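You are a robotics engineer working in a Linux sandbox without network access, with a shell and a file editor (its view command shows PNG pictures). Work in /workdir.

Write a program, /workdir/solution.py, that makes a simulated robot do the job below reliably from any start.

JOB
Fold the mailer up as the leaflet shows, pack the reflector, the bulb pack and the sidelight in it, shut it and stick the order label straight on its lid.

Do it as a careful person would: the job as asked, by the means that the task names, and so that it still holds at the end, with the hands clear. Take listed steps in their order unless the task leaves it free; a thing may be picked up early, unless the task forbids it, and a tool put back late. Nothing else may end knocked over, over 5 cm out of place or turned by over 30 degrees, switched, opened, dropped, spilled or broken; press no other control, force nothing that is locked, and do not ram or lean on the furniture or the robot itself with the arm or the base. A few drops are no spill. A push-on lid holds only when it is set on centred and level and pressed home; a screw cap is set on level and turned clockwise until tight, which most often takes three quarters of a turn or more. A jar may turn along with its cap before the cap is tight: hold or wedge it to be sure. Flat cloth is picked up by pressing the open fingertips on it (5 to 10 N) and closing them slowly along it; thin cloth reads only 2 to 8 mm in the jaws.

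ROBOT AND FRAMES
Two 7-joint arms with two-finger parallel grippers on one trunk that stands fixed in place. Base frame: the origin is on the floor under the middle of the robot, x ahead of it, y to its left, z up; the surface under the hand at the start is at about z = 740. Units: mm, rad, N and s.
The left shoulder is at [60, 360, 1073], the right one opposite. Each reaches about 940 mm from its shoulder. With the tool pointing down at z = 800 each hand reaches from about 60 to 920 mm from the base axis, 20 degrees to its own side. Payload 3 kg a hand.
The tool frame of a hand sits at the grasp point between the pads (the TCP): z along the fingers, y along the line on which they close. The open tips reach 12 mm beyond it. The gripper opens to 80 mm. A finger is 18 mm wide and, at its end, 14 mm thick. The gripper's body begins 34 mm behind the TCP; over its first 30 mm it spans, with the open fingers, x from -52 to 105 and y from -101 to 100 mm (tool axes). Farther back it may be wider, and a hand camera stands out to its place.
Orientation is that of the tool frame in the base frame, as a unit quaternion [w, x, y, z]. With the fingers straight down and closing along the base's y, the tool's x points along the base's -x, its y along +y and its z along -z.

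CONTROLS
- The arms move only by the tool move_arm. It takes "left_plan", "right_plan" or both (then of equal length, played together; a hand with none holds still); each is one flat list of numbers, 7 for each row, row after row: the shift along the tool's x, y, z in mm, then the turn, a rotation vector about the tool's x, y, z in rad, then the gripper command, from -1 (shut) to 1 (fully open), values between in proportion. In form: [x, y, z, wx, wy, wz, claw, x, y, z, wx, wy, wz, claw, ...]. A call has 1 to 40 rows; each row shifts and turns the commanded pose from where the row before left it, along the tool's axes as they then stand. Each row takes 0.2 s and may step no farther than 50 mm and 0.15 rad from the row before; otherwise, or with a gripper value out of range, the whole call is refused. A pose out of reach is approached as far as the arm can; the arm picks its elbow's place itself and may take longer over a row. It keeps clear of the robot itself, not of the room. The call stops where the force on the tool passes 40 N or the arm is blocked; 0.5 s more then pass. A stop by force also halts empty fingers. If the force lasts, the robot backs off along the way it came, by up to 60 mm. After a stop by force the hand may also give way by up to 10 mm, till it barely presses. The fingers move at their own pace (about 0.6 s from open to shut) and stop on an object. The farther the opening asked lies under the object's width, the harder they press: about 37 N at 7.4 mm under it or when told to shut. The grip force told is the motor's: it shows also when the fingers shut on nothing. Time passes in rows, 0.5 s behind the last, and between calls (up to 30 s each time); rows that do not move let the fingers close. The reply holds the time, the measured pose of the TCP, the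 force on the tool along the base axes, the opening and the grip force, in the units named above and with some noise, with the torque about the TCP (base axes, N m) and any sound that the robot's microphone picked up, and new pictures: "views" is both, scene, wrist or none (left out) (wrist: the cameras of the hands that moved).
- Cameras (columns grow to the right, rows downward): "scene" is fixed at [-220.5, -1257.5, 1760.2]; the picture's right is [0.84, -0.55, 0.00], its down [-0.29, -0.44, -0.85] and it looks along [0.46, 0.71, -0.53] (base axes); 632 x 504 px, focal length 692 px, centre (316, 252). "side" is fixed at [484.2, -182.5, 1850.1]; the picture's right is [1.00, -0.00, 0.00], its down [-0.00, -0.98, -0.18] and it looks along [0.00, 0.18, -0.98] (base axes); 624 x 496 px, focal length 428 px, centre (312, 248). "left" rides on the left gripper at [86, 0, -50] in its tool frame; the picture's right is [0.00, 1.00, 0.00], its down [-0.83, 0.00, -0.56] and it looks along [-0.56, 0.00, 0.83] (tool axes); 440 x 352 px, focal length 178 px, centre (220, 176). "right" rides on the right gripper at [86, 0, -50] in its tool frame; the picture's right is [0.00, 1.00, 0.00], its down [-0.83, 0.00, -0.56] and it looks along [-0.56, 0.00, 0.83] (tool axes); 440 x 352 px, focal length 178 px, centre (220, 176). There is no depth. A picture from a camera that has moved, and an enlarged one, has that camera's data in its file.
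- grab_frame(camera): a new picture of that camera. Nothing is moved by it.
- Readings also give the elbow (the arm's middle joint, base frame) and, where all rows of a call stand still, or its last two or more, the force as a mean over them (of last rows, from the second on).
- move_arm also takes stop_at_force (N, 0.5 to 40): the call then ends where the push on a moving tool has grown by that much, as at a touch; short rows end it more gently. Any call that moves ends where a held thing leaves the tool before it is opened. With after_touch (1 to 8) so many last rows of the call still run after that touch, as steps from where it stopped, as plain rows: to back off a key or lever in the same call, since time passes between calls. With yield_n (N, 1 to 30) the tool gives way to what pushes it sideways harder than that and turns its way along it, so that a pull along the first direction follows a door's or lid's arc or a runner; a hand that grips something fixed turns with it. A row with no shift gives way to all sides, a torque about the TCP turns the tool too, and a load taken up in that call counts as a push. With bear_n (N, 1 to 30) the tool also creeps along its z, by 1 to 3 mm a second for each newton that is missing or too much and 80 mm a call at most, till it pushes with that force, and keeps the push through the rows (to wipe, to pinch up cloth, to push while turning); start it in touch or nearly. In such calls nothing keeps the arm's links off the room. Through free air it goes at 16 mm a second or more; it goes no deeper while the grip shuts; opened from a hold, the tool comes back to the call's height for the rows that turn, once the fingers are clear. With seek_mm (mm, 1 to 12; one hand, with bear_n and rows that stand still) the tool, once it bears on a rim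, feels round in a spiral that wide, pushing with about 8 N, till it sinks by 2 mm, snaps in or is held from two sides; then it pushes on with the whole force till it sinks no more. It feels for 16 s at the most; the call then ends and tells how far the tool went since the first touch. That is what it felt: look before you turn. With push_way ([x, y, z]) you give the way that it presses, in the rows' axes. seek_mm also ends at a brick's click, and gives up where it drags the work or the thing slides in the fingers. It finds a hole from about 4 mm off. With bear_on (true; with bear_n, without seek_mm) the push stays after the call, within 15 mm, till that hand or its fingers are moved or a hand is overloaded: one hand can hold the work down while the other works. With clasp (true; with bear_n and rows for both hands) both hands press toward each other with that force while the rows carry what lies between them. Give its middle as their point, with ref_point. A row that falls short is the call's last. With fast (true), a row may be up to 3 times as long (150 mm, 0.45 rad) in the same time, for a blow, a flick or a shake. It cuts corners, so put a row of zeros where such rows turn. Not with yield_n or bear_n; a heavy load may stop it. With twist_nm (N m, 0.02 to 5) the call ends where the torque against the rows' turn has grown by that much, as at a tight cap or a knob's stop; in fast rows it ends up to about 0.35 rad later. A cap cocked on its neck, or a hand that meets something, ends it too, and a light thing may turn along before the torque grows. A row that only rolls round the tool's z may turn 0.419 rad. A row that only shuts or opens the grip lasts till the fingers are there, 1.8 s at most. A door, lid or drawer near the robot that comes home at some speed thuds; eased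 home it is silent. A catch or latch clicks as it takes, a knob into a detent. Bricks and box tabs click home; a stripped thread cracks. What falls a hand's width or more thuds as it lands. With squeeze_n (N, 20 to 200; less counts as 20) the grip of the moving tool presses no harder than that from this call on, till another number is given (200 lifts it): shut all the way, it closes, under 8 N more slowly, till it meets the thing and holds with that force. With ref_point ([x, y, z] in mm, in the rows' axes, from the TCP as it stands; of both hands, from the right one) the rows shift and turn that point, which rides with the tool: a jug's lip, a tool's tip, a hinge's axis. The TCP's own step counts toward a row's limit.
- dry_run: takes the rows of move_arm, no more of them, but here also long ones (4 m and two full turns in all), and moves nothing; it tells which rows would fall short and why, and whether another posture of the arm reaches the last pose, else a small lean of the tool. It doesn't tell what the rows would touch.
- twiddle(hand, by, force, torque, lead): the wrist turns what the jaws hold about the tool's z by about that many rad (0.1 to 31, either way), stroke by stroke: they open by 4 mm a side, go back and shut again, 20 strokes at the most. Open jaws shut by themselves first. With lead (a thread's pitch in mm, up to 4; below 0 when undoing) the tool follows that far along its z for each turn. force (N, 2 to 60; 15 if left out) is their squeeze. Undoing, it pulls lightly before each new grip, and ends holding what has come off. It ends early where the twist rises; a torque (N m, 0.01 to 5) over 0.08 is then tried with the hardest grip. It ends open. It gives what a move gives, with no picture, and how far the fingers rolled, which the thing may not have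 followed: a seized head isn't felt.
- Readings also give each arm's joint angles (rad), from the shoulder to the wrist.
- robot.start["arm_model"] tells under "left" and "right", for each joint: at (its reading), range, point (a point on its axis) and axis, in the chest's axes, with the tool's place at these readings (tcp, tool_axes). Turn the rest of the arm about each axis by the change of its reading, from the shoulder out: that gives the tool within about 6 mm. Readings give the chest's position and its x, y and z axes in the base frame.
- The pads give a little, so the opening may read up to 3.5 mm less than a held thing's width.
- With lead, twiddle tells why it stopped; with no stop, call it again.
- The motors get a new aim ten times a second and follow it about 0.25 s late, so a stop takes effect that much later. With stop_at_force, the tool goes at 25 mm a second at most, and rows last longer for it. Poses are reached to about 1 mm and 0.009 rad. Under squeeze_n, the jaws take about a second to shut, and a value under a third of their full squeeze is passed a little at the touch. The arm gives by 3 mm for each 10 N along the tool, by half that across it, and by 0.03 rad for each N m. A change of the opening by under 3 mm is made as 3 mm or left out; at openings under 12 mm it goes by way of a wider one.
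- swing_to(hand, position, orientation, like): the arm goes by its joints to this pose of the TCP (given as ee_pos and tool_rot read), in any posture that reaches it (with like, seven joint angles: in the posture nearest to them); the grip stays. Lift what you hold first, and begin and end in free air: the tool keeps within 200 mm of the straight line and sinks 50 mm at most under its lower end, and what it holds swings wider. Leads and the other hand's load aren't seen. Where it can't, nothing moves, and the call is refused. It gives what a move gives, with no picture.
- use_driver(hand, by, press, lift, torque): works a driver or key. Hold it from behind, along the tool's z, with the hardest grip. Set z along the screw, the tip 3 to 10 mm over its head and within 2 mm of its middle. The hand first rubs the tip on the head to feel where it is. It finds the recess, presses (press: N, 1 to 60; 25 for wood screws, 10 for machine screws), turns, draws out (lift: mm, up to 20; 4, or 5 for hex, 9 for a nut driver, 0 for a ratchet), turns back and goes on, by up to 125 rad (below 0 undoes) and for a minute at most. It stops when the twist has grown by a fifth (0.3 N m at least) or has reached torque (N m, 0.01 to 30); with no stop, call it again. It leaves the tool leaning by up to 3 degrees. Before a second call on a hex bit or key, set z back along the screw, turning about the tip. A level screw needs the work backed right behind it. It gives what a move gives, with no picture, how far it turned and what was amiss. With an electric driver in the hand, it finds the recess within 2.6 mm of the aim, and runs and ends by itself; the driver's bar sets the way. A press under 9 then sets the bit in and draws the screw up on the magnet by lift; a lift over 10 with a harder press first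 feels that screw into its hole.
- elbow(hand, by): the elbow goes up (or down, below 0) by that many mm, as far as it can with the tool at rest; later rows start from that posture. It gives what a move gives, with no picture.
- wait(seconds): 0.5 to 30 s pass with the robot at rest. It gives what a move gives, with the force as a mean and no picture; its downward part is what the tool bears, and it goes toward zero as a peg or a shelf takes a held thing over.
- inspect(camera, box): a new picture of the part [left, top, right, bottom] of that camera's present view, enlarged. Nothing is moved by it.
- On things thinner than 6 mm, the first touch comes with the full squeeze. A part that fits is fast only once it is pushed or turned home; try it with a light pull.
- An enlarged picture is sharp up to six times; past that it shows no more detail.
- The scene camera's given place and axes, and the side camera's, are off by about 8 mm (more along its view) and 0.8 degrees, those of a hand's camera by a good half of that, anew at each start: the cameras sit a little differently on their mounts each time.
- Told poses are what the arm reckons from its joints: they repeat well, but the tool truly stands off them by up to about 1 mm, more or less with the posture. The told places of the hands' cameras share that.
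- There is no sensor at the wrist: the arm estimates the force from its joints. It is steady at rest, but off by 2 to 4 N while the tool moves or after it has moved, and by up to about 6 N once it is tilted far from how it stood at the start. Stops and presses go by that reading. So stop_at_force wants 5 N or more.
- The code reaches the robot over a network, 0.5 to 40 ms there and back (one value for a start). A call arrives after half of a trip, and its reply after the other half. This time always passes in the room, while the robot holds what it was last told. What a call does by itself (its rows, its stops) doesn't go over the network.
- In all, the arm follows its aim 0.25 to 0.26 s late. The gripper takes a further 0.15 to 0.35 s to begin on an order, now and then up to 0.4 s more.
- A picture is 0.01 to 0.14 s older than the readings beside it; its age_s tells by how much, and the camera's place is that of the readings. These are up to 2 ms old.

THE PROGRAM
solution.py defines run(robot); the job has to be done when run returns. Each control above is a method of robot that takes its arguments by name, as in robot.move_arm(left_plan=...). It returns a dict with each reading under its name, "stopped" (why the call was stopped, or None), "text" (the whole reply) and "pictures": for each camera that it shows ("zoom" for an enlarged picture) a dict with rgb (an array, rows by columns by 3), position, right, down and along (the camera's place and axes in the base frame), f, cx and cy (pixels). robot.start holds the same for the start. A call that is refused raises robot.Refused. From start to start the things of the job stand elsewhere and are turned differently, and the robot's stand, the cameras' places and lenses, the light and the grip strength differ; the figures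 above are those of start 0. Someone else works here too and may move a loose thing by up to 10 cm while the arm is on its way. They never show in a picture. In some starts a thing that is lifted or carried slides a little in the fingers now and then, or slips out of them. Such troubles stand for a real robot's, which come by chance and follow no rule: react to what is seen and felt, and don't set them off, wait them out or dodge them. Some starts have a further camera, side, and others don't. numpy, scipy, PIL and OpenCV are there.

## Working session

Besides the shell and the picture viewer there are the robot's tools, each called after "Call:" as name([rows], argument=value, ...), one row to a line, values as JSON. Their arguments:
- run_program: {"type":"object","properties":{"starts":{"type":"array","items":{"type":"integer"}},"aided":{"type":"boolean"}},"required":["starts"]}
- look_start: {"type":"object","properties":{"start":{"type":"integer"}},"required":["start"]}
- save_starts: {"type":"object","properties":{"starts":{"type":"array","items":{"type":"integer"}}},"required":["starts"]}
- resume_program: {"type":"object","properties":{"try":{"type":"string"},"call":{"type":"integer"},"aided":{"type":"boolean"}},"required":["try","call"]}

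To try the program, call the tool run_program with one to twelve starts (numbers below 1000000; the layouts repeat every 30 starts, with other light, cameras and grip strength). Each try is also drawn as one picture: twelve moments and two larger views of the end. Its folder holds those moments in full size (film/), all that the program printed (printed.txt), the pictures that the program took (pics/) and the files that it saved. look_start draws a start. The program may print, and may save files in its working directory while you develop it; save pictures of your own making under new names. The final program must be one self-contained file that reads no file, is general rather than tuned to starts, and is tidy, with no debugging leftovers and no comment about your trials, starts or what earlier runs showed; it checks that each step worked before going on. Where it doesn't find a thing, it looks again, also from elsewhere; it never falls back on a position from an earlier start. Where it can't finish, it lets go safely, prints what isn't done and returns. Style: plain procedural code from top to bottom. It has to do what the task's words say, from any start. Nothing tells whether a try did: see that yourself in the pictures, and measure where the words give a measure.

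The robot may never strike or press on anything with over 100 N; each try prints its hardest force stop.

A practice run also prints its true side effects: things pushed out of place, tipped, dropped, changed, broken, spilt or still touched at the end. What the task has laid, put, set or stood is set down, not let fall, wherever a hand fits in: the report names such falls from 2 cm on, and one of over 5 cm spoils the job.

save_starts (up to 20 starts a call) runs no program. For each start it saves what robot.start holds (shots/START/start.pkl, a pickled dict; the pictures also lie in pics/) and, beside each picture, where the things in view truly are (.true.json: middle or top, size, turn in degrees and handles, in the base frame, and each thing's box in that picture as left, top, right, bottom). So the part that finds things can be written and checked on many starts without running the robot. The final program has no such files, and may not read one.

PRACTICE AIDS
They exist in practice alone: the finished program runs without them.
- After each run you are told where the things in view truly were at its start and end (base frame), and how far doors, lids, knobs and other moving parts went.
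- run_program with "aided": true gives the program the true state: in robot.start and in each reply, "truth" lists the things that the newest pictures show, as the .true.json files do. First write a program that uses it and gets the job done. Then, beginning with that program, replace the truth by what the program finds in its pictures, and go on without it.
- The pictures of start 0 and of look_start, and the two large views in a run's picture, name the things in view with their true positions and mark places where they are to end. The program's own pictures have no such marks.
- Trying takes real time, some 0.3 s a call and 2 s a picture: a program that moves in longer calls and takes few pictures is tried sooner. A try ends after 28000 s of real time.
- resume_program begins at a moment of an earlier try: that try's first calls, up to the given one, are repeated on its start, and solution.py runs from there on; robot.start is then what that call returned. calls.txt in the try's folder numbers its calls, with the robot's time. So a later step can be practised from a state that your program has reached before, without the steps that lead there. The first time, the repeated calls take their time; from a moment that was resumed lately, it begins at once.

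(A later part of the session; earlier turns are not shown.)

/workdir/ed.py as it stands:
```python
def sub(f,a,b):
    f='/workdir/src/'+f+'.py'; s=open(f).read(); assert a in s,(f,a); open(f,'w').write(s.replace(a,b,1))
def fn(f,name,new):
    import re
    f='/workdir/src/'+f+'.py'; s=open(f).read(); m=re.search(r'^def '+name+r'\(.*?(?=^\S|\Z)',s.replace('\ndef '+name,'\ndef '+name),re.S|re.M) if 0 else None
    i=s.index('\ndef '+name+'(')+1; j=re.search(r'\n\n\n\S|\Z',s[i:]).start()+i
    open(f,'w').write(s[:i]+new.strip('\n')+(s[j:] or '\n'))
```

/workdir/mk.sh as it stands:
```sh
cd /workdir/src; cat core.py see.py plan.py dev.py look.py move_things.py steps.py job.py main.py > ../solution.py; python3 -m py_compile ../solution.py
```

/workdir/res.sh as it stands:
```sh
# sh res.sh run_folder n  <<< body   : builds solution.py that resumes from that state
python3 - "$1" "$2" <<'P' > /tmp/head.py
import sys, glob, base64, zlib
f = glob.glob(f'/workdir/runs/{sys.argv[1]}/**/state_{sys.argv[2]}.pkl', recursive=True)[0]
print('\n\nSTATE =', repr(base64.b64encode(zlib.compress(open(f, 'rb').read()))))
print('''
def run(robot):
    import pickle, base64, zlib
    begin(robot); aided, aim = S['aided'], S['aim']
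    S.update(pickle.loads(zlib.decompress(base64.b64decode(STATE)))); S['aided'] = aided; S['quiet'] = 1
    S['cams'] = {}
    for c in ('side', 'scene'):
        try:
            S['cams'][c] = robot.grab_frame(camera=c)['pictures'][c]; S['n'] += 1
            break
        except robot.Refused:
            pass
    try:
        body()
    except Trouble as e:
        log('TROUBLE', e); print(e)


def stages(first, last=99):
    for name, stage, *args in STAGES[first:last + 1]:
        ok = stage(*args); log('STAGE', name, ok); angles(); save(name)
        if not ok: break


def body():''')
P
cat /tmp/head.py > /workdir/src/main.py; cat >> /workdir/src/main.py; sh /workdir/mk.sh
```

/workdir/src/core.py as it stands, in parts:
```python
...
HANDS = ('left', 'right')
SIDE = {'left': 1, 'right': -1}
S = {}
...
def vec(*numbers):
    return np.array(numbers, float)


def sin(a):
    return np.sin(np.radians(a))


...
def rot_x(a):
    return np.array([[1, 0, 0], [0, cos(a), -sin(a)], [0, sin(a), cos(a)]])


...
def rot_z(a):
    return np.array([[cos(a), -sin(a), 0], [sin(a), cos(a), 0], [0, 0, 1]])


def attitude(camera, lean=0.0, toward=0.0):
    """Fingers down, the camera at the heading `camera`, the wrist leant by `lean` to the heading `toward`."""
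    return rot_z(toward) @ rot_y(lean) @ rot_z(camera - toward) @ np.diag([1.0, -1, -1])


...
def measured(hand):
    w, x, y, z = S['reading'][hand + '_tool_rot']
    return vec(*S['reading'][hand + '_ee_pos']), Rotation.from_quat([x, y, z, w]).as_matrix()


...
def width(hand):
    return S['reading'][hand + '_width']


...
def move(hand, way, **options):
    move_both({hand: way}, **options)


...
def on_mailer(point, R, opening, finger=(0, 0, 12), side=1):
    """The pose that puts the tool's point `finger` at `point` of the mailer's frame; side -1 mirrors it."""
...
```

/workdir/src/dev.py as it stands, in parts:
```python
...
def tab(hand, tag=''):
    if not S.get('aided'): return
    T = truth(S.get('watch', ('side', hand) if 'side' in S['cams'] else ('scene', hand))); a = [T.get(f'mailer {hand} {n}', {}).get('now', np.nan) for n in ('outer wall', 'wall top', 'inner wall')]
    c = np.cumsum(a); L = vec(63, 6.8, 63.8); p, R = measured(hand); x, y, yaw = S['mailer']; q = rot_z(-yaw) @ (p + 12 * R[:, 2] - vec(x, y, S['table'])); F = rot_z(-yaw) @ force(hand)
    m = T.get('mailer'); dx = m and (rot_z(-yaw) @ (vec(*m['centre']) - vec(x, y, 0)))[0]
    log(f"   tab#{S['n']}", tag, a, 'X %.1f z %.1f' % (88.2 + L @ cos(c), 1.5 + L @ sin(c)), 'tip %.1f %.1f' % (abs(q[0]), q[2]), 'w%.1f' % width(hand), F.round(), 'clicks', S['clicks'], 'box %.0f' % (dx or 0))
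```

```bash
cd /workdir; cat src/see.py src/plan.py src/move_things.py
```

```text
def mirrored(half):
    return np.array(half + [(-x, y) for x, y in half[::-1]], float)


def rounded(length, breadth, radius):
    corners = [(x * (length / 2 - radius), y * (breadth / 2 - radius)) for x, y in ((1, -1), (1, 1), (-1, 1), (-1, -1))]
    return np.array([(x + radius * cos(90 * k + a), y + radius * sin(90 * k + a))
                     for k, (x, y) in enumerate(corners) for a in (-90, -60, -30, 0)])


BLANK = mirrored([(12, -114.7), (80, -114.7), (109, -110.6), (132.6, -96.5), (132, -52.6), (149.5, -53.3), (155, -49), (219.7, -45.9),
                  (219.7, 45.9), (155, 49), (149.5, 53.3), (132, 52.6), (132.6, 96.5), (108, 111), (87, 111.5), (77, 117.2),
                  (97.6, 123.5), (113, 135.7), (131.1, 158.8), (131.1, 188.8), (80, 207.2), (72.6, 218), (72.5, 253.3),
                  (66.3, 265.3), (54.2, 271.4)])
MAP = np.stack(np.meshgrid(np.arange(100.0, 1150, 4), np.arange(-800.0, 700, 4), indexing='ij'), -1)
GOODS = {'reflector': (87.3, 33, 8.3), 'bulb pack': (70.5, 44, 1), 'sidelight': (68.5, 32.7, 16.3)}
GOOD_SIDES = {'reflector': (10.4, 15), 'bulb pack': (5, 16.5), 'sidelight': (9.8, 14.3)}
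LABEL = rounded(76, 58, 1)
LABEL_HEIGHT = 75.5
FEEDER = rounded(124, 142, 1) + (0, 42)


def placed(points, place):
    """Points (x, y) of a thing's own frame in the base frame, with the thing at `place` (x, y, yaw)."""
    return np.asarray(points, float) @ rot_z(place[2])[:2, :2].T + vec(*place[:2])


def lifted(points, z):
    """Points (x, y) at the height z over the table."""
    return np.concatenate([points, (S['table'] + z + 0 * points[..., 0])[..., None]], -1)


def take_view(hand, picture):
    """The picture in units of the table's grey, with NaN where the hand itself shows."""
    rgb = picture['rgb'].astype(np.float32) + 1
    rgb[226:, :158] = rgb[226:, 276:] = rgb[300:] = np.nan
    if hand not in S['grey']:
        S['grey'][hand] = np.median(rgb[(np.abs(np.log(rgb[..., 0] / rgb[..., 2])) < 0.27) & (rgb[..., 1] > 60)], 0)
    axes = np.array([picture['right'], picture['down'], picture['along']]).T
    return dict(picture, hand=hand, rgb=rgb / S['grey'][hand], axes=axes, position=vec(*picture['position']))


def snapshot(hand):
    S['n'] += 1  # DEV
    return take_view(hand, S['robot'].grab_frame(camera=hand)['pictures'][hand])


def camera_of(view):
    """The camera's place and axes, corrected for the way that it sits on its mount."""
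    mount = S['mount'][view['hand']]
    return view['position'] + view['axes'] @ mount[:3], view['axes'] @ Rotation.from_rotvec(np.radians(mount[3:])).as_matrix()


def project(view, points):
    position, axes = camera_of(view)
    q = (points - position) @ axes
    return vec(view['cx'], view['cy']) + view['f'] * q[..., :2] / np.maximum(q[..., 2:], 1)


def sample(image, uv):
    uv = (np.clip(uv, -9, 9999) - 0.5).astype(np.float32)
    return cv2.remap(image, uv[..., 0], uv[..., 1], cv2.INTER_LINEAR, borderValue=[np.nan] * 3)


def from_above(view, z=0.0, grid=MAP):
    return sample(view['rgb'], project(view, lifted(grid, z)))


def likeness(name, rgb):
    """How much each pixel has the colour of that thing: about 1 on it, and 0 or less beside it."""
    r, g, b = np.moveaxis(rgb, -1, 0)
    if name == 'reflector':
        return (r - 2.5 * g + 1.5 * b) / 0.5
    if name == 'bulb pack':
        return (b - r) / 0.4
    if name == 'sidelight':
        return np.maximum(np.minimum(r - g - 0.3, g - b) / 0.35, np.minimum((r - 1.6) / 0.3, np.minimum(r - g - 0.1, g - b) / 0.1))
    if name == 'label':
        return np.minimum((r - 1) / 0.5, (r - b) / 0.1 + 0.3) * (r < 1.35 * b)
    if name == 'leaflet':
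        return (r - b) / 0.2
    return (r - b) / 0.48 * ((r < 1.55 * g) & (g < 1.9 * b))


def match(votes, outline, yaws, rim=3):
    """The place (x, y, yaw) where `outline` best covers the map's votes (1 for, -1 against), and how well."""
    half = int(np.abs(np.linalg.norm(outline, axis=1)).max() / 4) + rim + 1
    padded = cv2.copyMakeBorder(votes.astype(np.float32), *[half] * 4, cv2.BORDER_CONSTANT, value=0)
    best = (-1.0, None)
    for yaw in yaws:
        inside = np.zeros((2 * half + 1,) * 2, np.float32)
        cv2.fillPoly(inside, [np.int32(16 * (placed(outline, (0, 0, yaw))[:, ::-1] / 4 + half))], 1, shift=4)
        pattern = 2 * inside - cv2.dilate(inside, cv2.getStructuringElement(cv2.MORPH_ELLIPSE, (2 * rim + 1,) * 2))
        scores = cv2.matchTemplate(padded, pattern, cv2.TM_CCORR) / np.abs(pattern).sum()
        if scores.max() > best[0]:
            best = (scores.max(), vec(*MAP[np.unravel_index(scores.argmax(), scores.shape)], yaw))
    return best[::-1]


def votes_of(views, name, z):
    """For each cell of the map, from -1 to 1: do the views that show it show the thing there?"""
    maps = [from_above(view, z) for view in views]
    seen = sum(np.isfinite(rgb[..., 0]) for rgb in maps)
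    return (2.0 * sum(likeness(name, rgb) > 0.5 for rgb in maps) - seen) / np.maximum(seen, 1)


def edges_of(outline, heights=(2.3, 3), spacing=4.0):
    """Rows (x, y, nx, ny, foot, top): points on the sides of a prism, whose outline runs counterclockwise."""
    rows = []
    for a, b in zip(outline, np.roll(outline, -1, 0)):
        length = np.linalg.norm(b - a)
        way, count = (b - a) / length, int(length / spacing)
        rows += [(*(a + way * length * (k + 0.5) / count), way[1], -way[0], *heights) for k in range(count)]
    return np.array(rows)


def find_edges(view, name, edges, place, reach):
    """Where the thing ends in the picture, near these edges of a prism: rows (x, y, z, u, v, nu, nv)."""
    points, out = placed(edges[:, :2], place), placed(edges[:, 2:4], (0, 0, place[2]))
    z = np.where(((camera_of(view)[0][:2] - points) * out).sum(1) > 0, edges[:, 4], edges[:, 5])
    uv = project(view, lifted(points, z))
    normal = project(view, lifted(points + out[:, ::-1] * (-1, 1), z)) - uv
    normal = normal[:, ::-1] * (-1, 1) / (np.linalg.norm(normal, axis=1, keepdims=True) + 1e-9)
    steps = np.arange(-reach - 4, reach + 4.1, 0.5)
    profiles = sample(likeness(name, view['rgb']), uv[:, None] + steps[:, None] * normal[:, None])
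    windows = np.lib.stride_tricks.sliding_window_view(profiles, 17, 1)
    falls = np.nan_to_num((windows[..., 4:8].mean(2) - windows[..., 9:13].mean(2)) * (windows[..., 13:].mean(2) < 0.4))
    best = falls.argmax(1)
    window = windows[np.arange(len(best)), best]
    inner, outer = window[:, 1:4].mean(1), window[:, 13:16].mean(1)
    good = (inner - outer > 0.35) & (falls.max(1) > 0.2) & np.isfinite(window).all(1)
    shift = steps[best + 4] - 0.25 + 0.5 * (window[:, 4:13] - outer[:, None]).sum(1) / np.maximum(inner - outer, 0.1)
    return np.c_[edges[:, :2], z, uv + shift[:, None] * normal, normal][good]


def misses(view, found, place):
    """How far, in pixels, the edges of a thing at `place` lie from those that were found."""
    return ((project(view, lifted(placed(found[:, :2], place), found[:, 2])) - found[:, 3:5]) * found[:, 5:]).sum(1)


def softened(pixels):
    return pixels / np.sqrt(1 + np.abs(pixels) / 0.3)


def refine(views, name, edges, place, reaches=(8, 4, 2)):
    """Fits the place of a prism to its edges in the views; also gives the share of them that fit."""
    def pixels(x):
        return np.concatenate([misses(view, rows, x) for view, rows in zip(views, found)])

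    for reach in reaches:
        found, start = [find_edges(view, name, edges, place, reach) for view in views], vec(*place)
        place = least_squares(lambda x: np.r_[softened(pixels(x)), 0.01 * (x - start)], start, max_nfev=15).x
    return place, (np.abs(pixels(place)) < 1.5).sum() / len(edges) / len(views)


def find_blank(views):
    return match(votes_of(views, 'card', 3), BLANK, range(-180, 180, 4), 8)


def find_good(views, name):
    return match(votes_of(views, name, 14) * (MAP[..., 1] < S.get('end', 640)), rounded(*GOODS[name]), range(-90, 90, 10))


def find_label(views):
    votes = cv2.morphologyEx(votes_of(views, 'label', LABEL_HEIGHT), cv2.MORPH_CLOSE, np.ones((4, 4)))
    return match(votes * (MAP[..., 0] < S['leaflet'].min() + 60), LABEL, range(-170, -10, 5))


def under_blank():
    corners = np.int32((placed(BLANK, S['mailer']) - MAP[0, 0])[:, ::-1] / 4 + 0.5)
    return cv2.dilate(cv2.fillPoly(np.zeros(MAP.shape[:2], np.uint8), [corners], 1), np.ones((5, 5))) > 0


def find_leaflet(views):
    """For each y of the map, the x at which the leaflet begins."""
    shown = np.uint8((votes_of(views, 'leaflet', 0) > 0) & (MAP[..., 0] > S['mailer'][0]) & ~under_blank())
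    _, parts, sizes, _ = cv2.connectedComponentsWithStats(cv2.morphologyEx(shown, cv2.MORPH_OPEN, np.ones((5, 5))))
    if len(sizes) < 2:
        raise Trouble('the leaflet was not found')
    leaflet = cv2.dilate(np.uint8(parts == 1 + sizes[1:, 4].argmax()), np.ones((1, 9)))
    return np.where(leaflet, MAP[..., 0], 2000).min(0)


def table_edge(views, axis, start, way, band):
    """The first line that runs right across `band`, going along `axis` from `start`; else where the views end."""
    grid = np.moveaxis(MAP, axis, 0)
    grid = grid[:, (grid[0, :, 1 - axis] > band[0]) & (grid[0, :, 1 - axis] < band[1])]
    rgb = np.concatenate([from_above(view, 0, np.ascontiguousarray(grid)) for view in views], 1)
    steps = np.ma.median(np.ma.masked_invalid(np.abs(rgb[4:] - rgb[:-4]).sum(2)), axis=1).filled(1)
    steps[[0, -1]] = 1
    lines = grid[2:-2, 0, axis][steps > 0.18]
    return lines[way * (lines - start) > 0][::way][0] + 4 * way


def calibrate(views, place):
    """Fits the place of the flat blank and the mounts of both cameras to the views."""
    def residuals(x):
        S['mount'] = {'left': x[3:9], 'right': x[9:]}
        pixels = np.concatenate([misses(view, edges, x[:3]) for view, edges in zip(views, found)])
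        return np.r_[softened(pixels), 0.3 * x[3:] / np.tile([4, 4, 7, 0.5, 0.5, 0.5], 2)]

    x = np.r_[place, S['mount']['left'], S['mount']['right']]
    for reach in (10, 4, 2):
        found = [find_edges(view, 'card', edges_of(BLANK), x[:3], reach) for view in views]
        x = least_squares(residuals, x, x_scale='jac', max_nfev=12).x
        residuals(x)
    return x[:3]


SHOULDER = {'left': vec(60, 360), 'right': vec(60, -360)}
MIDDLE = vec(0, 41.5)
ENDS = (((26, 269.2), (26, -113.3)), ((131.5, 78), (-131.5, 78)), ((131.5, -76), (-131.5, -76)))
BROAD, NARROW, LEANING = (90, 0), (0, 5), (0, 22)
CLASPS = [(ends[::way], styles) for styles in ((BROAD, BROAD), (BROAD, LEANING), (NARROW, NARROW), (NARROW, LEANING))
          for ends in ENDS for way in (1, -1)] + [(ENDS[0][::way], (LEANING, LEANING)) for way in (1, -1)]
HAND_SHAPE = np.array([(x, y, z) for x, z in ((-20, -34), (20, -34), (-26, -70), (26, -70)) for y in range(-100, 101, 25)] +
                      [(x, y, z) for x, z in ((-9, 12), (9, 12), (-52, -45), (77, -50), (105, -55)) for y in (-15, 15)])


def in_reach(hand, pose):
    return 318 < np.linalg.norm((pose[0] - 250 * pose[1][:, 2])[:2] - SHOULDER[hand]) < 780


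def off_feeder(points):
    """How far the nearest of the points (x, y) stands from the feeder."""
    beyond = np.abs((points - S['label'][:2]) @ rot_z(S['label'][2])[:2, :2] - (0, 42)) - (62, 71)
    return (np.linalg.norm(np.maximum(beyond, 0), axis=1) + np.minimum(beyond.max(1), 0)).min()


def off_leaflet(points):
    return (np.interp(points[:, 1], MAP[0, :, 1], S['leaflet']) - points[:, 0]).min()


def off_line(point, a, b):
    t = np.clip((point - a) @ (b - a) / ((b - a) @ (b - a) + 1e-9), 0, 1)
    return np.linalg.norm(point - a - t * (b - a))


def choose_places():
    """Where the mailer lies crosswise while its long walls are raised, and where it then stands facing the robot."""
    feeder = placed(FEEDER, S['label'])[:, 1].max()
    x = min(max(S['near'] + 210, 500), S['leaflet'].min() - 242)
    S['crosswise'] = vec(x, max(feeder + 290, -80, 300 - 0.8 * x), 0)
    S['facing'] = vec(min(max(S['near'] + 110, 490), S['leaflet'].min() - 195), max(feeder + 380, 0), -90)


def in_the_way(point, margin=45.0):
    """Would a thing at `point` be touched by the mailer or by the fingers that fold it?"""
    crosswise, facing = S['crosswise'], S['facing']
    lanes = [(placed(MIDDLE, S['mailer']), placed(MIDDLE, crosswise), 265), (crosswise[:2], facing[:2], 235),
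             (*placed([(5, 270), (5, 370)], crosswise), 55), (*placed([(-200, -8), (-320, -8)], facing), 35)]
    return any(off_line(point, a, b) < half + margin for a, b, half in lanes)


def parking_place(point, others, hands):
    """The free spot nearest to `point` that these hands reach."""
    spots = [vec(x, y) for x in np.arange(S['near'] + 70, S['near'] + 600, 15) for y in np.arange(150, S['end'] - 45, 15)
             if off_leaflet(vec(x, y) + [(75, -105), (75, 0), (75, 105)]) > 0]
    spots = [p for p in spots if all(335 < np.linalg.norm(p - SHOULDER[hand]) < 765 for hand in hands)
             and all(np.linalg.norm(p - q) > 108 for q in others)]
    for p in sorted(spots, key=lambda p: np.linalg.norm(p - point)):
        if len(hands) > 1 or not in_the_way(p, 52):
            return p
    raise Trouble('there is no free spot to put the goods aside')


def clasp_poses(place, clasp, gap, z):
    """The shut fingers of each hand at their end of the blank, `gap` away from it."""
    ends, poses = placed(clasp[0], place), {}
    for hand, end, far_end, (turn, lean) in zip(HANDS, ends, ends[::-1], clasp[1]):
        out = (end - far_end) / np.linalg.norm(end - far_end)
        R = attitude(heading(out) + turn * SIDE[hand], lean, heading(-out))
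        face = vec(-9 * cos(turn), -13.5 * sin(turn) * SIDE[hand], 12)
        poses[hand] = (lifted(end + (gap + 2.5 * sin(lean)) * out, z) - R @ face, R, 0)
    return poses


def slant(place, clasp):
    return abs(wrap(heading(np.subtract(*placed(clasp[0], place))) - 90))


def clasp_is_clear(place, clasp):
    if slant(place, clasp) > 54 or placed(clasp[0], place)[:, 0].min() < S['near'] + 20:
        return False
    for hand, pose in clasp_poses(place, clasp, 4, 0).items():
        shape = HAND_SHAPE @ pose[1].T + pose[0] - vec(0, 0, S['table'])
        if (not in_reach(hand, pose) or off_feeder(shape[shape[:, 2] < LABEL_HEIGHT + 9, :2]) < 10
                or off_leaflet(shape[:, :2] - 0.5 * shape[:, 2:] * (1, 0)) < 10):
            return False
    return True


def next_stroke(yaw):
    """The first of the fewest strokes that turn the blank back by `yaw` and lay it crosswise: its clasp and its places."""
    start, target = placed(MIDDLE, S['mailer']), placed(MIDDLE, S['crosswise'])
    shifts, turns = int(np.linalg.norm(target - start) / 15) + 1, int(abs(yaw) / 4.5) + 1
    outline = edges_of(BLANK, spacing=12)[:, :2]
    room = np.minimum((14, 8), vec(off_feeder(placed(outline, S['mailer'])), off_leaflet(placed(outline, S['mailer']))) - 2)

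    def place(i, j):
        angle = yaw * (1 - j / turns)
        return vec(*(start + (target - start) * i / shifts - placed(MIDDLE, (0, 0, angle))), angle)

    queue, done = [(0.0, ((0, 0, k),)) for k in range(len(CLASPS))], set()
    while queue:
        cost, path = heapq.heappop(queue)
        i, j, k = path[-1]
        if path[-1] in done or not (0 <= i <= shifts + 3 and -5 <= j <= turns):
            continue
        done.add(path[-1])
        card = placed(outline, place(i, j))
        if not clasp_is_clear(place(i, j), CLASPS[k]) or off_feeder(card) < room[0] or off_leaflet(card) < room[1]:
            continue
        if (i, j) == (shifts, turns):
            count = [node[2] == path[0][2] for node in path + ((0, 0, None),)].index(False)
            return CLASPS[path[0][2]], [place(*node[:2]) for node in path[:count]]
        awkward = 1 + (slant(place(i, j), CLASPS[k]) / 45) ** 4 + k / 20
        for di, dj in ((1, 1), (1, 0), (0, 1), (1, -1), (-1, 1), (-1, 0), (0, -1)):
            heapq.heappush(queue, (cost + awkward * np.hypot(di, dj), path + ((i + di, j + dj, k),)))
        for other_clasp in range(len(CLASPS)):
            heapq.heappush(queue, (cost + 60, path + ((i, j, other_clasp),)))
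    return None


def over_good(hand, place, z, opening):
    """The grip across a thing that lies at `place`; the hand leans a little at the limits of its reach."""
    out = place[:2] - SHOULDER[hand]
    lean = (np.clip(np.linalg.norm(out), 325, 772) - np.linalg.norm(out)) / 4.3
    R = attitude(wrap(place[2], 150 * SIDE[hand], 180), lean, heading(out))
    return lifted(placed((8, 0), (*place[:2], heading(R[:, 0]))), z + 8) - 12 * R[:, 2], R, opening


def hand_for(place):
    return 'left' if np.linalg.norm(place[:2] - SHOULDER['left']) > 295 and place[1] > -150 else 'right'


def good_edges(name, z=0.0):
    return edges_of(rounded(*GOODS[name]), vec(*GOOD_SIDES[name]) + z, 2.5)


def search_good(hand, name):
    x, y, _ = S['goods'][name]
    for camera, height in ((180, 230), (100, 300)):
        views = look_from({hand: (vec(np.clip(x, 420, 720), min(y, 380), S['table'] + height), attitude(camera * SIDE[hand]), 80)})
        place, quality = find_good(views, name)
        log('  search', name, place, quality)  # DEV
        if quality > 0.4:
            return refine(views, name, good_edges(name), place)[0]
    place, quality = find_good(look_around([hand]), name)
    if quality < 0.3:
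        raise Trouble(f'the {name} was not found')
    return place


def take_good(hand, name):
    """Looks at the thing from close by and grips it; False if it isn't in the fingers then."""
    place, breadth = S['goods'][name], GOODS[name][1]
    hover = over_good(hand, place, 62, 80)
    travel(hand, hover, 110)
    order('wait', seconds=0.5)
    seen, share = refine([snapshot(hand)], name, good_edges(name), place, (14, 6, 3))
    log(f"  {name}#{S['n']}", seen.round(1), (seen - place).round(1), round(share, 2))  # DEV
    S['goods'][name] = seen if share > 0.45 else search_good(hand, name)
    if share <= 0.45 or np.linalg.norm(seen[:2] - place[:2]) > 15:
        return False
    try:
        move(hand, [over_good(hand, seen, z, breadth + 25) for z in (50, 30, 15, 6, 0)])
        grip(hand, 0)
    except Trouble:
        move(hand, [shifted(S['aim'][hand], (0, 0, 50))])
    log('   width', width(hand))  # DEV
    if holds(hand, name):
        return True
    grip(hand, 80)
    return False


def holds(hand, name):
    return abs(width(hand) - GOODS[name][1]) < 6


def in_hand(hand, name):
    """The place (x, y, yaw) of the held thing, with x from the fingertips toward the camera."""
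    view, (p, R) = snapshot(hand), measured(hand)
    upright = attitude(0) @ R.T
    view.update(position=upright @ (view['position'] - p) + vec(0, 0, S['table'] + 20), axes=upright @ view['axes'])
    place, share = refine([view], name, good_edges(name), (-8, 0, 0), (24, 10, 4))
    log(f"   in hand#{S['n']}", name, place.round(1), round(share, 2), width(hand))  # DEV
    return place


def put_aside(name):
    hand = hand_for(S['goods'][name])
    if hand == 'right':
        travel('left', (vec(430, 640, S['table'] + 300), attitude(180), 80), 300)
    others = [place[:2] for other_name, place in S['goods'].items() if other_name != name]
    spot = vec(*parking_place(S['goods'][name][:2], others, {hand, 'left'}), 0)
    if take_good(hand, name):
        move(hand, way_over(hand, over_good(hand, spot, 19, 0), 39), step=30)
        in_hand(hand, name)  # DEV
        if holds(hand, name):
            move(hand, [over_good(hand, spot, 0.5, 0)], step=6)
            grip(hand, GOODS[name][1] + 25)
        S['goods'][name] = spot if width(hand) > 10 else search_good(hand, name)
    if hand == 'right':
        rest('right')


def clear_the_way():
    """Puts aside those of the goods that the folding would touch."""
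    for _ in range(12):
        names = [name for name, place in S['goods'].items() if in_the_way(place[:2]) or hand_for(place) == 'right']
        if not names:
            return
        put_aside(max(names, key=lambda name: S['goods'][name][1]))
    raise Trouble('the goods could not be put aside')


def lay_crosswise():
    """Slides and turns the flat blank between both hands, stroke by stroke, till its front faces the robot's right."""
    for _ in range(9):
        look_at_mailer(aside=False)
        S['mailer'][2] = yaw = wrap(S['mailer'][2])
        if abs(yaw) < 4 and np.abs(S['mailer'][:2] - S['crosswise'][:2]).max() < 8:
            rest(*HANDS)
            return True
        stroke = next_stroke(yaw) or next_stroke(yaw - 360 * np.sign(yaw))
        if not stroke:
            raise Trouble('there is no room to turn the blank')
        clasp, places = stroke
        log('stroke', clasp, places[0].round(), places[-1].round())  # DEV

        def hands_at(steps):
            return {hand: [clasp_poses(place, clasp, gap, table[hand] + z)[hand] for place, gap, z in steps] for hand in HANDS}

        travel_both(clasp_poses(places[0], clasp, 7, 10), 120)
        table = feel_table(clasp_poses(places[0], clasp, 7, 0))
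        move_both(hands_at([(places[0], 6, 1.7), (places[0], 0, 1.7)]), step=2.5)
        halves = [place for a, b in zip(places, places[1:]) for place in ((a + b) / 2, b)]
        move_both(hands_at([(place, 0, 1.7) for place in halves + places[-1:]]), jolts=3)
        move_both(hands_at([(places[-1], gap, z) for gap, z in ((2, 1.9), (5, 3), (7, 10), (7, 90))]))
        S['mailer'] = places[-1]
    return False
```

```bash
cd /workdir; cat logs.sh tmp/show.sh; echo; sed -n '/^def fold_side_wall/,/^def let_go_front/p' runs/062_start5/solution.py; sed -n '/^def fold_side_wall/,/^def let_go_front/p' runs/065_start5/solution.py; grep -n "tab#" runs/065_start5/*/log.txt runs/065_start5/log.txt 2>/dev/null | cut -c1-170; ls runs | tail -15
```

```text
# logs of the latest run: sh logs.sh [width] [grep pattern]
k=$(ls /workdir/runs | tail -1 | cut -d_ -f1)
for d in /workdir/runs/${k}_*; do echo "== $d"; cat $(find $d -name log.txt) | grep -E "${2:-.}" | cut -c1-${1:-200}; done
# stage logs of the latest run from a marker on: sh tmp/show.sh [width] [from-regex] [start]
k=$(ls /workdir/runs | tail -1 | cut -d_ -f1)
for d in /workdir/runs/${k}_start${3:-*}; do echo "== $d"; awk -v m="${2:-SAVE crosswise}" '$0~m{p=1} p' $d/log.txt | grep -v "drift\|SAVE\|table \[\|^  bare.* 1.0$" | awk '!/^#/ || /stopped|reach|click|thud/ || ($0~/ F / && ($(NF-1)^2+$(NF-2)^2+$(NF-3)^2>330))' | cut -c1-${1:-150}; done

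def fold_side_wall(hand):
    holder = other(hand)

    def at(x, z, camera, lean, opening):
        """The inner finger's tip at (x, z)."""
        return on_mailer((x, -8, z), rot_x(8 * (camera - 180) / 90) @ attitude(camera, lean, 0), opening, (0, opening / 2, 12), -SIDE[hand])

    def astride(z, lean, opening):
        """The outer finger's tip on the outer wall at the height z."""
        return on_mailer((90.3, -8, z), rot_x(8) @ attitude(270, lean, 0), opening, (0, -opening / 2, 12), -SIDE[hand])

    travel(hand, at(245, 20, 180, 48, 0), 240)
    move(holder, [wall_grip(holder, 0, tilt=7)], turn=0.03)
    angles()  # DEV
    move(hand, [at(235, 11, 180, 48, 0), at(202, 11, 180, 48, 0)], step=12)
    move_both({hand: [at(202 - k, 11 + 5.5 * k, 180, 49, 0) for k in range(1, 6)],
               holder: [wall_grip(holder, 0, 45 - 0.4 * k, tilt=7 - 1.4 * k) for k in range(1, 6)]})
    angles()  # DEV
    curl = along([(0, 197, 38, 180, 50, 0), (4, 178, 64, 180, 50, 0), (8, 157, 84, 200, 50, 0), (14, 135, 93, 240, 50, 0),
                  (19, 110, 96, 270, 50, 0), (23, 90, 99, 270, 50, 49), (27, 59, 93, 270, 50, 49)], 1)
    move(hand, [at(*row[1:]) for row in curl])
    angles()  # DEV
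    let_go_front_wall(holder)
    angles()  # DEV
    push_lid_upright(holder)
    roll = along([(0, 55, 50, 49), (6, 42, 35, 45), (11, 37, 20, 38), (15, 32, 8, 30.5), (18, 29, 0, 23)], 1)
    way = [astride(*row[1:]) for row in roll]
    move(hand, way[:14])
    order('wait', seconds=5)
    move(hand, way[14:])
    clicks = S['clicks']
    for _ in range(4):
        move(hand, [astride(25.5, 0, 22)], step=2)
        angles()  # DEV
        move(hand, [astride(z, 0, opening) for z, opening in ((25.5, 19), (25.8, 16), (26.1, 13), (26.5, 10))])
        grip(hand, 0)
        angles()  # DEV
        move(hand, [shifted(S['aim'][hand], (0, 0, -8.5))], step=2)
        angles()  # DEV
        grip(hand, 14)
        move(hand, [shifted(S['aim'][hand], (0, -2.5 * SIDE[hand], -1))], step=2)
        angles()  # DEV
        if S['clicks'] > clicks:
            break
    move(hand, [backed(S['aim'][hand], 70)[:2] + (22,)], step=15)
    move(holder, [shifted(S['aim'][holder], (20, 0, 70))])
    withdraw(holder, 260)
    withdraw(hand, 250, (0, 60 * SIDE[hand], 10))
    return S['clicks'] > clicks


def let_go_front_wall(hand):
def fold_side_wall(hand):
    holder = other(hand)

    def at(x, z, camera, lean, opening):
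        """The inner finger's tip at (x, z)."""
        return on_mailer((x, -8, z), rot_x(8 * (camera - 180) / 90) @ attitude(camera, lean, 0), opening, (0, opening / 2, 12), -SIDE[hand])

    def astride(z, lean, opening):
        """The outer finger's tip on the outer wall at the height z."""
        return on_mailer((90.3, -8, z), rot_x(8) @ attitude(270, lean, 0), opening, (0, -opening / 2, 12), -SIDE[hand])

    travel(hand, at(245, 20, 180, 48, 0), 240)
    move(holder, [wall_grip(holder, 0, tilt=7)], turn=0.03)
    angles()  # DEV
    move(hand, [at(235, 11, 180, 48, 0), at(202, 11, 180, 48, 0)], step=12)
    move_both({hand: [at(202 - k, 11 + 5.5 * k, 180, 49, 0) for k in range(1, 6)],
               holder: [wall_grip(holder, 0, 45 - 0.4 * k, tilt=7 - 1.4 * k) for k in range(1, 6)]})
    angles()  # DEV
    curl = along([(0, 197, 38, 180, 50, 0), (4, 178, 64, 180, 50, 0), (8, 157, 84, 200, 50, 0), (14, 135, 93, 240, 50, 0),
                  (19, 110, 96, 270, 50, 0), (23, 90, 99, 270, 50, 49), (27, 59, 93, 270, 50, 49)], 1)
    move(hand, [at(*row[1:]) for row in curl])
    angles()  # DEV
    let_go_front_wall(holder)
    angles()  # DEV
    push_lid_upright(holder)
    roll = along([(0, 55, 50, 49), (6, 42, 35, 45), (11, 37, 20, 38), (15, 32, 8, 30.5), (18, 29, 0, 23)], 1)
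    way = [astride(*row[1:]) for row in roll]
    move(hand, way[:14])
    order('wait', seconds=5)
    move(hand, way[14:])
    clicks = S['clicks']
    tab(hand, 'rolled')  # DEV
    for _ in range(4):
        move(hand, [astride(23, 0, 22)], step=2)
        tab(hand, 'down')  # DEV
        for z, opening in ((23.2, 19), (23.5, 16), (23.8, 13)):
            move(hand, [astride(z, 0, opening)])
            tab(hand)  # DEV
        grip(hand, 0)
        tab(hand, 'shut')  # DEV
        move(hand, [shifted(S['aim'][hand], (0, 0, -7))], step=2)
        tab(hand, 'pressed')  # DEV
        grip(hand, 13)
        tab(hand, 'opened')  # DEV
        if S['clicks'] > clicks:
            break
    move(hand, [backed(S['aim'][hand], 70)[:2] + (22,)], step=15)
    move(holder, [shifted(S['aim'][holder], (20, 0, 70))])
    withdraw(holder, 260)
    withdraw(hand, 250, (0, 60 * SIDE[hand], 10))
    return S['clicks'] > clicks


def let_go_front_wall(hand):
runs/065_start5/log.txt:10:   tab#208 rolled [89.1, 97.8, 63.3] X 60.8 z 3.6 tip 79.7 30.0 w21.7 [-3. -2.  4.] clicks 0 box 0
runs/065_start5/log.txt:12:   tab#211 down [89.1, 97.8, 63.3] X 60.8 z 3.6 tip 79.0 26.0 w22.8 [-1. -2. 10.] clicks 0 box 0
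runs/065_start5/log.txt:14:   tab#214  [89.1, 94.5, 67.8] X 62.1 z 3.6 tip 79.7 25.9 w22.0 [ 0. -2. 10.] clicks 0 box 0
runs/065_start5/log.txt:16:   tab#217  [89.0, 88.7, 75.9] X 64.5 z 3.6 tip 81.2 26.2 w20.1 [ 0. -2. 10.] clicks 0 box -1
runs/065_start5/log.txt:18:   tab#220  [89.0, 83.0, 84.3] X 67.5 z 3.5 tip 82.4 26.1 w18.2 [ 2. -1.  9.] clicks 0 box -1
runs/065_start5/log.txt:20:   tab#223 shut [89.0, 82.5, 84.9] X 67.6 z 3.5 tip 82.4 26.1 w17.9 [ 1. -1.  9.] clicks 0 box -1
runs/065_start5/log.txt:22:   tab#226 pressed [89.1, 81.8, 86.0] X 68.0 z 3.4 tip 82.6 26.1 w17.9 [-0. -7. 24.] clicks 0 box -1
runs/065_start5/log.txt:26:   tab#230 opened [89.6, 90.5, 88.9] X 80.7 z 0.7 tip 83.1 22.0 w12.9 [-0. -1. 15.] clicks 1 box 2
runs/065_start5/log.txt:44:   tab#259 rolled [89.1, 98.3, 62.4] X 60.4 z 3.7 tip 79.4 30.3 w22.0 [ 0. -2.  1.] clicks 1 box -1
runs/065_start5/log.txt:45:   tab#262 down [89.1, 98.2, 62.7] X 60.6 z 3.7 tip 79.1 26.5 w22.8 [-1. -1.  5.] clicks 1 box -1
runs/065_start5/log.txt:47:   tab#265  [89.1, 96.8, 64.7] X 61.2 z 3.6 tip 79.5 26.1 w22.0 [-3. -2.  4.] clicks 1 box -0
runs/065_start5/log.txt:49:   tab#268  [89.1, 91.5, 71.9] X 63.2 z 3.6 tip 80.5 26.2 w20.5 [-4. -1.  4.] clicks 1 box -0
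runs/065_start5/log.txt:51:   tab#271  [89.5, 85.6, 79.7] X 65.2 z 3.5 tip 82.7 26.6 w19.4 [-2. -2.  4.] clicks 1 box 2
runs/065_start5/log.txt:53:   tab#274 shut [89.5, 85.0, 80.6] X 65.6 z 3.5 tip 82.7 26.6 w19.0 [-2. -2.  4.] clicks 1 box 2
runs/065_start5/log.txt:55:   tab#277 pressed [90.1, 82.6, 83.3] X 65.9 z 3.5 tip 82.5 26.6 w18.6 [ 0. -5. 17.] clicks 1 box 2
runs/065_start5/log.txt:56:   tab#280 opened [89.2, 76.4, 94.2] X 71.2 z 3.4 tip 82.6 27.5 w15.6 [-1. -1. -2.] clicks 1 box -0
runs/065_start5/log.txt:57:   tab#283 down [88.9, 85.3, 79.1] X 64.3 z 4.1 tip 80.2 23.0 w22.0 [-0. -1. -2.] clicks 1 box -0
runs/065_start5/log.txt:60:   tab#287  [89.0, 79.8, 88.3] X 68.4 z 3.6 tip 80.6 23.5 w19.0 [-2. -1. -3.] clicks 1 box -1
runs/065_start5/log.txt:61:   tab#290  [89.3, 75.8, 94.9] X 71.3 z 3.4 tip 82.0 23.5 w16.3 [-1. -2. -3.] clicks 1 box -0
runs/065_start5/log.txt:64:   tab#294  [89.6, 80.3, 98.9] X 80.6 z 1.9 tip 83.2 24.0 w13.3 [-3. -1. -2.] clicks 2 box -2
runs/065_start5/log.txt:65:   tab#297 shut [89.9, 81.0, 99.4] X 81.9 z 1.8 tip 83.4 24.2 w9.1 [-2. -1. -2.] clicks 2 box -2
runs/065_start5/log.txt:67:   tab#300 pressed [90.1, 81.0, 99.4] X 81.9 z 1.8 tip 83.2 24.1 w9.1 [ 1. -5. 13.] clicks 2 box -2
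runs/065_start5/log.txt:68:   tab#303 opened [89.6, 81.2, 98.1] X 80.7 z 1.8 tip 83.1 24.1 w13.3 [-2. -1. -2.] clicks 2 box -2
059_start14
059_start5
059_start9
060_start5
061_start14
062_start14
062_start5
062_start9
063_start5
064_start9
065_start5
066_start5
067_start5
068_start5
069_start5
```

```bash
cd /workdir; sed -n 1,40p runs/066_start5/log.txt | cut -c1-170; ls runs/066_start5 runs/062_start5; sed -n 203,212p runs/066_start5/calls.txt | cut -c1-100
```

```text
    drift#189 r [ 0.5 -0.  -0.1] [-5. -0. -1.]
    drift#191 l [ 0.7 -0.4 -0.4] [-0.  1.  5.]
   #193  (564, 145, -90, 7) bw=68 fw=87 rbe=81 rfe=92 row=6
   #196  (564, 145, -90, 0) fw=87 lbe=81 lfe=91 liw=8 low=18 lwt=8 rbe=81 rfe=92
   #198  (564, 145, -90, 0) fw=87 lbe=90 lfe=91 liw=11 low=90 lwt=37 rbe=81 rfe=92
   #200  (564, 145, -90, 0) fw=87 lbe=90 lfe=91 liw=11 low=90 lwt=37 rbe=81 rfe=92
    drift#201 r [ 1.  -0.3  1.4] [ 5. -5.  1.]
   #203  (563, 140, -91, 0) bw=90 fw=85 lbe=90 lfe=91 liw=8 low=90 lwt=34 l=5 tf=26
   tab#208 rolled [89.5, 98.0, 62.5] X 60.2 z 3.7 tip 79.8 29.4 w22.4 [-2. -1.  4.] clicks 0 box 0
   tab#212 shut [89.5, 82.4, 84.4] X 66.9 z 3.5 tip 90.5 32.1 w17.5 [-2. -1.  3.] clicks 0 box -9
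   tab#215 open [89.8, 80.9, 86.1] X 67.1 z 3.5 tip 90.6 31.8 w17.5 [-2. -2.  3.] clicks 0 box -10
   tab#218 play [89.4, 84.5, 81.3] X 65.8 z 3.5 tip 90.8 32.2 w18.2 [-2. -1.  3.] clicks 0 box -9
#219 t449 l p -90 -8 33 e 1.7 -0.0 -1.5 F -1 -2 3 w21 stopped in row 1 (left hand): the held thing left the tool; the commanded p
#219 t449 r p 16 43 188 e -0.9 0.8 -0.4 F -2 1 -1 w0 stopped in row 1 (left hand): the held thing left the tool; the commanded p
#220 t451 l p -82 -7 27 e 0.6 -1.1 -0.9 F -3 -0 5 w19 
   tab#222 down [89.5, 82.0, 84.9] X 67.0 z 3.5 tip 81.9 26.9 w19.0 [-3. -0.  5.] clicks 0 box -1
#223 t453 l p -81 -7 23 e -0.1 -1.1 -3.7 F -3 -3 11 w20 
   tab#225 pressed [89.3, 82.3, 84.7] X 67.1 z 3.5 tip 81.2 22.7 w19.8 [-3. -3. 11.] clicks 0 box -1
   tab#230 shut [89.9, 69.5, 109.1] X 80.3 z 3.1 tip 90.6 31.0 w9.9 [-1. -2. -0.] clicks 0 box -7
   tab#233 open [89.8, 69.6, 109.1] X 80.4 z 3.1 tip 90.6 32.3 w14.1 [-1. -2.  1.] clicks 0 box -7
   tab#236 play [89.8, 69.6, 109.0] X 80.3 z 3.1 tip 90.8 32.3 w11.0 [-2. -2.  1.] clicks 0 box -6
   tab#239 down [89.9, 69.5, 109.0] X 80.2 z 3.1 tip 85.1 26.3 w11.0 [-1. -2.  2.] clicks 0 box 0
#240 t462 l p -85 -7 24 e -0.1 -0.5 -4.9 F -2 -5 13 w11 
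   tab#242 pressed [89.8, 69.9, 108.5] X 80.0 z 3.1 tip 84.9 23.9 w11.0 [-2. -5. 13.] clicks 0 box 0
   tab#247 shut [90.0, 69.1, 110.9] X 81.8 z 3.1 tip 90.7 31.8 w9.1 [-1. -1. -0.] clicks 0 box -6
   tab#250 open [89.8, 70.2, 104.8] X 76.2 z 3.3 tip 90.4 31.9 w12.5 [-1. -0.  0.] clicks 0 box -7
   tab#253 play [90.0, 69.5, 110.5] X 81.8 z 3.1 tip 90.3 32.0 w9.1 [-1. -1.  0.] clicks 0 box -5
#254 t469 l p -90 -7 32 e 1.1 -0.5 -1.4 F -1 -0 0 w10 stopped in row 1 (left hand): the held thing left the tool; the commanded p
#254 t469 r p 15 44 188 e 0.1 -0.1 -0.1 F -1 -0 -2 w0 stopped in row 1 (left hand): the held thing left the tool; the commanded p
#255 t470 l p -86 -8 27 e 0.4 0.1 -0.9 F -4 -1 4 w10 
   tab#257 down [89.9, 69.3, 109.5] X 80.5 z 3.1 tip 86.1 26.9 w10.3 [-4. -1.  4.] clicks 0 box -1
#258 t472 l p -86 -8 24 e 0.1 -0.4 -5.1 F -3 -4 13 w10 
   tab#260 pressed [89.9, 69.4, 109.4] X 80.5 z 3.1 tip 85.7 24.1 w10.3 [-3. -4. 13.] clicks 0 box -1
   tab#265 shut [90.0, 69.5, 110.6] X 81.9 z 3.1 tip 89.9 31.6 w9.1 [-0. -2. -0.] clicks 0 box -5
   tab#268 open [89.8, 69.6, 107.1] X 78.2 z 3.2 tip 90.2 32.2 w14.1 [-0. -2.  0.] clicks 0 box -5
   tab#271 play [89.9, 69.3, 109.4] X 80.4 z 3.1 tip 89.9 32.2 w9.9 [-1. -2.  0.] clicks 0 box -5
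#272 t480 l p -87 -7 29 e 1.5 -1.3 -3.4 F -6 -3 9 w10 
   tab#274 down [89.9, 69.3, 109.5] X 80.5 z 3.1 tip 86.9 29.4 w9.9 [-6. -3.  9.] clicks 0 box -2
#275 t481 l p -86 -6 24 e 0.4 -1.6 -5.1 F -4 -4 13 w10 
   tab#277 pressed [89.9, 69.4, 109.5] X 80.6 z 3.1 tip 85.8 24.1 w9.9 [-4. -4. 13.] clicks 0 box -1
runs/062_start5:
calls.txt
film
film.png
log.txt
pics
printed.txt
solution.py
state_104.pkl
state_138.pkl
state_163.pkl
state_187.pkl
state_235.pkl
state_296.pkl
state_311.pkl
state_327.pkl
state_343.pkl
state_86.pkl

runs/066_start5:
calls.txt
film
film.png
log.txt
pics
printed.txt
solution.py
state_287.pkl
203 432.1 s grab_frame
204 436.2 s move_arm
205 441.7 s wait
206 443.4 s move_arm
207 443.4 s grab_frame
208 443.4 s grab_frame
209 445.0 s move_arm
210 445.7 s move_arm
211 445.8 s grab_frame
212 445.8 s grab_frame
```

```bash
cd /workdir; python3 - <<'E'
from ed import *
sub('dev',"F.round(), 'clicks'","F.round(), 'T%.2f' % (rot_z(-yaw) @ vec(*S['reading'][hand + '_wrist_torque']))[1], 'g%.0f' % S['reading'][hand + '_grip_force'], 'clicks'")
E
sh res.sh 062_start5 187 <<'E'
    hand = 'left'
    S['aim'] = {h: (*measured(h), width(h)) for h in HANDS}
    S['aim']['right'] = (*measured('right'), 0)
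    S['watch'] = ('left',)
    def astride(z, lean, opening):
        x = 90.3 - min(0, sin(lean)) * (64 - z)
        return on_mailer((x, -8, z), rot_x(8) @ attitude(270, lean, 0), opening, (0, -opening / 2, 12), -SIDE[hand])
    tab(hand, 'rolled')
    move(hand, [astride(29, -3, 26), astride(28, -7, 27)])
    tab(hand, 'leant')
    move(hand, [astride(28, -7, w) for w in (23, 19, 16, 13.5, 13.5, 13.5)])
    tab(hand, 'closed')
    move(hand, [astride(22.5, -7, 13.5)], step=2)
    tab(hand, 'pressed')
    for lean in (-6, -5, -4, -2, 0):
        move(hand, [astride(22.5 + (-7 - lean) * 0.2, lean, 13.5)], turn=0.009)
        tab(hand, lean)
    move(hand, [astride(18, 0, 13.5)], step=2)
    tab(hand, 'home')
E
```

```text
(no output)
```

Call:
resume_program(try="066_start5", call=208, aided=true)

```text
start 5: the program ran to its end; ended at 455 s after 20 calls; force stops 0; side effects: sp mailer flap is still touched; sp mailer left side is still touched; sp mailer left roll is still touched; picture: runs/070_start5/film.png
truly, at the start (base frame, mm): mailer middle [736.0, -32.0, 741.0], turned 77.0 degrees; reflector middle [559.0, 216.0, 748.0], turned -66.0 degrees; mailer inside top [732.0, -31.0, 743.0], turned 77.0 degrees; bulb pack middle [654.0, 229.0, 748.0], turned -29.0 degrees; sidelight middle [648.0, 339.0, 748.0], turned -18.0 degrees; order label middle [519.0, -300.0, 816.0], turned -99.0 degrees; label feeder middle [573.0, -308.0, 777.0], turned -99.0 degrees; mailer left back ear middle [632.0, -119.0, 741.0], turned to 0.0 degrees (shut 90.0, open 0.0); mailer left lid wing middle [553.0, -93.0, 741.0], turned to 0.0 degrees (shut 90.0, open 0.0); mailer left inner wall middle [694.0, -216.0, 741.0], turned to -0.0 degrees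 (shut 90.0, open 0.0); mailer left wall top middle [701.0, -183.0, 741.0], turned to -0.0 degrees (shut 90.0, open 0.0); mailer left outer wall middle [709.0, -149.0, 741.0], turned to -0.0 degrees (shut 90.0, open 0.0); mailer lid middle [576.0, 5.0, 741.0], turned to -0.0 degrees (shut 90.0, open 0.0); mailer back wall middle [655.0, -13.0, 741.0], turned to -0.0 degrees (shut 90.0, open 0.0); mailer left front ear middle [791.0, -155.0, 741.0], turned to -0.0 degrees (shut 90.0, open 0.0); mailer tuck flap middle [500.0, 22.0, 741.0], turned to -0.0 degrees (shut 90.0, open 0.0)
truly, at the end (base frame, mm): mailer middle [561.0, 147.0, 741.0], turned -92.0 degrees; reflector middle [613.0, 540.0, 748.0], turned 0.0 degrees; mailer inside top [565.0, 147.0, 743.0], turned -92.0 degrees; bulb pack middle [748.0, 510.0, 748.0], turned 0.0 degrees; sidelight middle [778.0, 405.0, 748.0], turned -1.0 degrees; order label middle [519.0, -300.0, 816.0], turned -99.0 degrees; mailer left inner wall middle [564.0, 227.0, 776.0], turned to 104.8 degrees (shut 90.0, open 0.0); mailer left outer wall middle [564.0, 236.0, 773.0], turned to 89.6 degrees (shut 90.0, open 0.0); mailer left front ear middle [533.0, 233.0, 773.0], turned to 89.5 degrees (shut 90.0, open 0.0); mailer tuck flap middle [591.0, 146.0, 928.0], turned to 24.7 degrees (shut 90.0, open 0.0); mailer left wall top middle [564.0, 232.0, 806.0], turned to 70.9 degrees (shut 90.0, open 0.0); mailer lid middle [608.0, 146.0, 854.0], turned to 2.8 degrees (shut 90.0, open 0.0); mailer front wall middle [507.0, 149.0, 773.0], turned to 85.1 degrees (shut 90.0, open 0.0); mailer left lid wing middle [611.0, 246.0, 854.0], turned to -0.0 degrees (shut 90.0, open 0.0); mailer back wall middle [612.0, 145.0, 773.0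], turned to 91.3 degrees (shut 90.0, open 0.0); mailer right lid wing middle [605.0, 46.0, 854.0], turned to 0.0 degrees (shut 90.0, open 0.0)
truly, parts that move: mailer left back ear turns from 90 (shut) to 0 (open) degrees: 0 at the start, 0 to 90.2 on the way, 89.5 at the end; mailer left lid wing turns from 90 (shut) to 0 (open) degrees: 0 at the start, 0 to 0.1 on the way, -0 at the end; mailer left inner wall turns from 90 (shut) to 0 (open) degrees: -0 at the start, -0 to 106.9 on the way, 104.8 at the end; mailer left wall top turns from 90 (shut) to 0 (open) degrees: -0 at the start, -0.1 to 98 on the way, 70.9 at the end; mailer left outer wall turns from 90 (shut) to 0 (open) degrees: -0 at the start, -0 to 90.4 on the way, 89.6 at the end; mailer lid turns from 90 (shut) to 0 (open) degrees: -0 at the start, -0 to 4.8 on the way, 2.8 at the end; mailer back wall turns from 90 (shut) to 0 (open) degrees: -0 at the start, -0 to 91.3 on the way, 91.3 at the end; mailer left front ear turns from 90 (shut) to 0 (open) degrees: -0 at the start, -0 to 91.3 on the way, 89.5 at the end
```

```bash
cd /workdir; sh logs.sh 170
```

```text
== /workdir/runs/070_start5
   tab#189 rolled [89.5, 98.0, 62.5] X 60.2 z 3.7 tip 79.8 29.5 w22.4 [-2. -1.  4.] T-0.32 g3 clicks 0 box 0
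   tab#191 leant [89.3, 97.8, 61.7] X 59.2 z 4.2 tip 81.0 25.5 w27.7 [-2.  1.  2.] T-0.36 g1 clicks 0 box -2
#192 t447 l p -88 -9 27 e 0.0 0.7 0.1 F -3 -2 5 w14 
   tab#193 closed [90.4, 68.9, 106.9] X 77.2 z 3.2 tip 88.0 27.1 w14.4 [-3. -2.  5.] T-0.33 g3 clicks 0 box -3
#194 t448 l p -88 -8 24 e -0.8 -0.0 -2.3 F -2 -4 10 w14 
   tab#195 pressed [90.2, 69.3, 106.6] X 77.3 z 3.2 tip 87.9 24.0 w14.4 [-2. -4. 10.] T-0.37 g3 clicks 0 box -3
#196 t449 l p -88 -8 24 e -0.2 -0.0 -2.3 F -2 -4 11 w14 
   tab#197 -6 [90.1, 69.4, 106.5] X 77.3 z 3.2 tip 87.9 23.9 w14.4 [-2. -4. 11.] T-0.19 g4 clicks 0 box -3
#198 t450 l p -88 -8 24 e 0.4 -0.2 -2.3 F -5 -2 12 w15 
   tab#199 -5 [89.7, 70.4, 105.5] X 77.2 z 3.2 tip 87.7 23.9 w14.8 [-5. -2. 12.] T-0.23 g3 clicks 0 box -3
#200 t451 l p -87 -8 24 e 0.6 -0.2 -2.4 F -5 -2 11 w15 
   tab#201 -4 [89.7, 70.4, 105.4] X 77.1 z 3.2 tip 87.2 23.8 w14.8 [-5. -2. 11.] T-0.24 g3 clicks 0 box -3
#202 t452 l p -86 -8 24 e 1.1 -0.2 -2.5 F -6 -4 13 w15 
   tab#203 -2 [89.6, 70.5, 105.3] X 77.1 z 3.2 tip 86.3 23.7 w14.8 [-6. -4. 13.] T-0.26 g4 clicks 0 box -3
#204 t454 l p -84 -8 24 e 0.6 -0.2 -2.8 F -5 -2 10 w15 
   tab#205 0 [89.6, 70.7, 105.0] X 77.0 z 3.2 tip 84.3 23.9 w14.8 [-5. -2. 10.] T-0.11 g4 clicks 0 box -1
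#206 t455 l p -84 -8 24 e 0.5 -0.3 -5.8 F -5 -4 17 w15 
   tab#207 home [89.6, 70.9, 104.8] X 77.0 z 3.2 tip 84.2 23.8 w14.8 [-5. -4. 17.] T-0.11 g4 clicks 0 box -1
```

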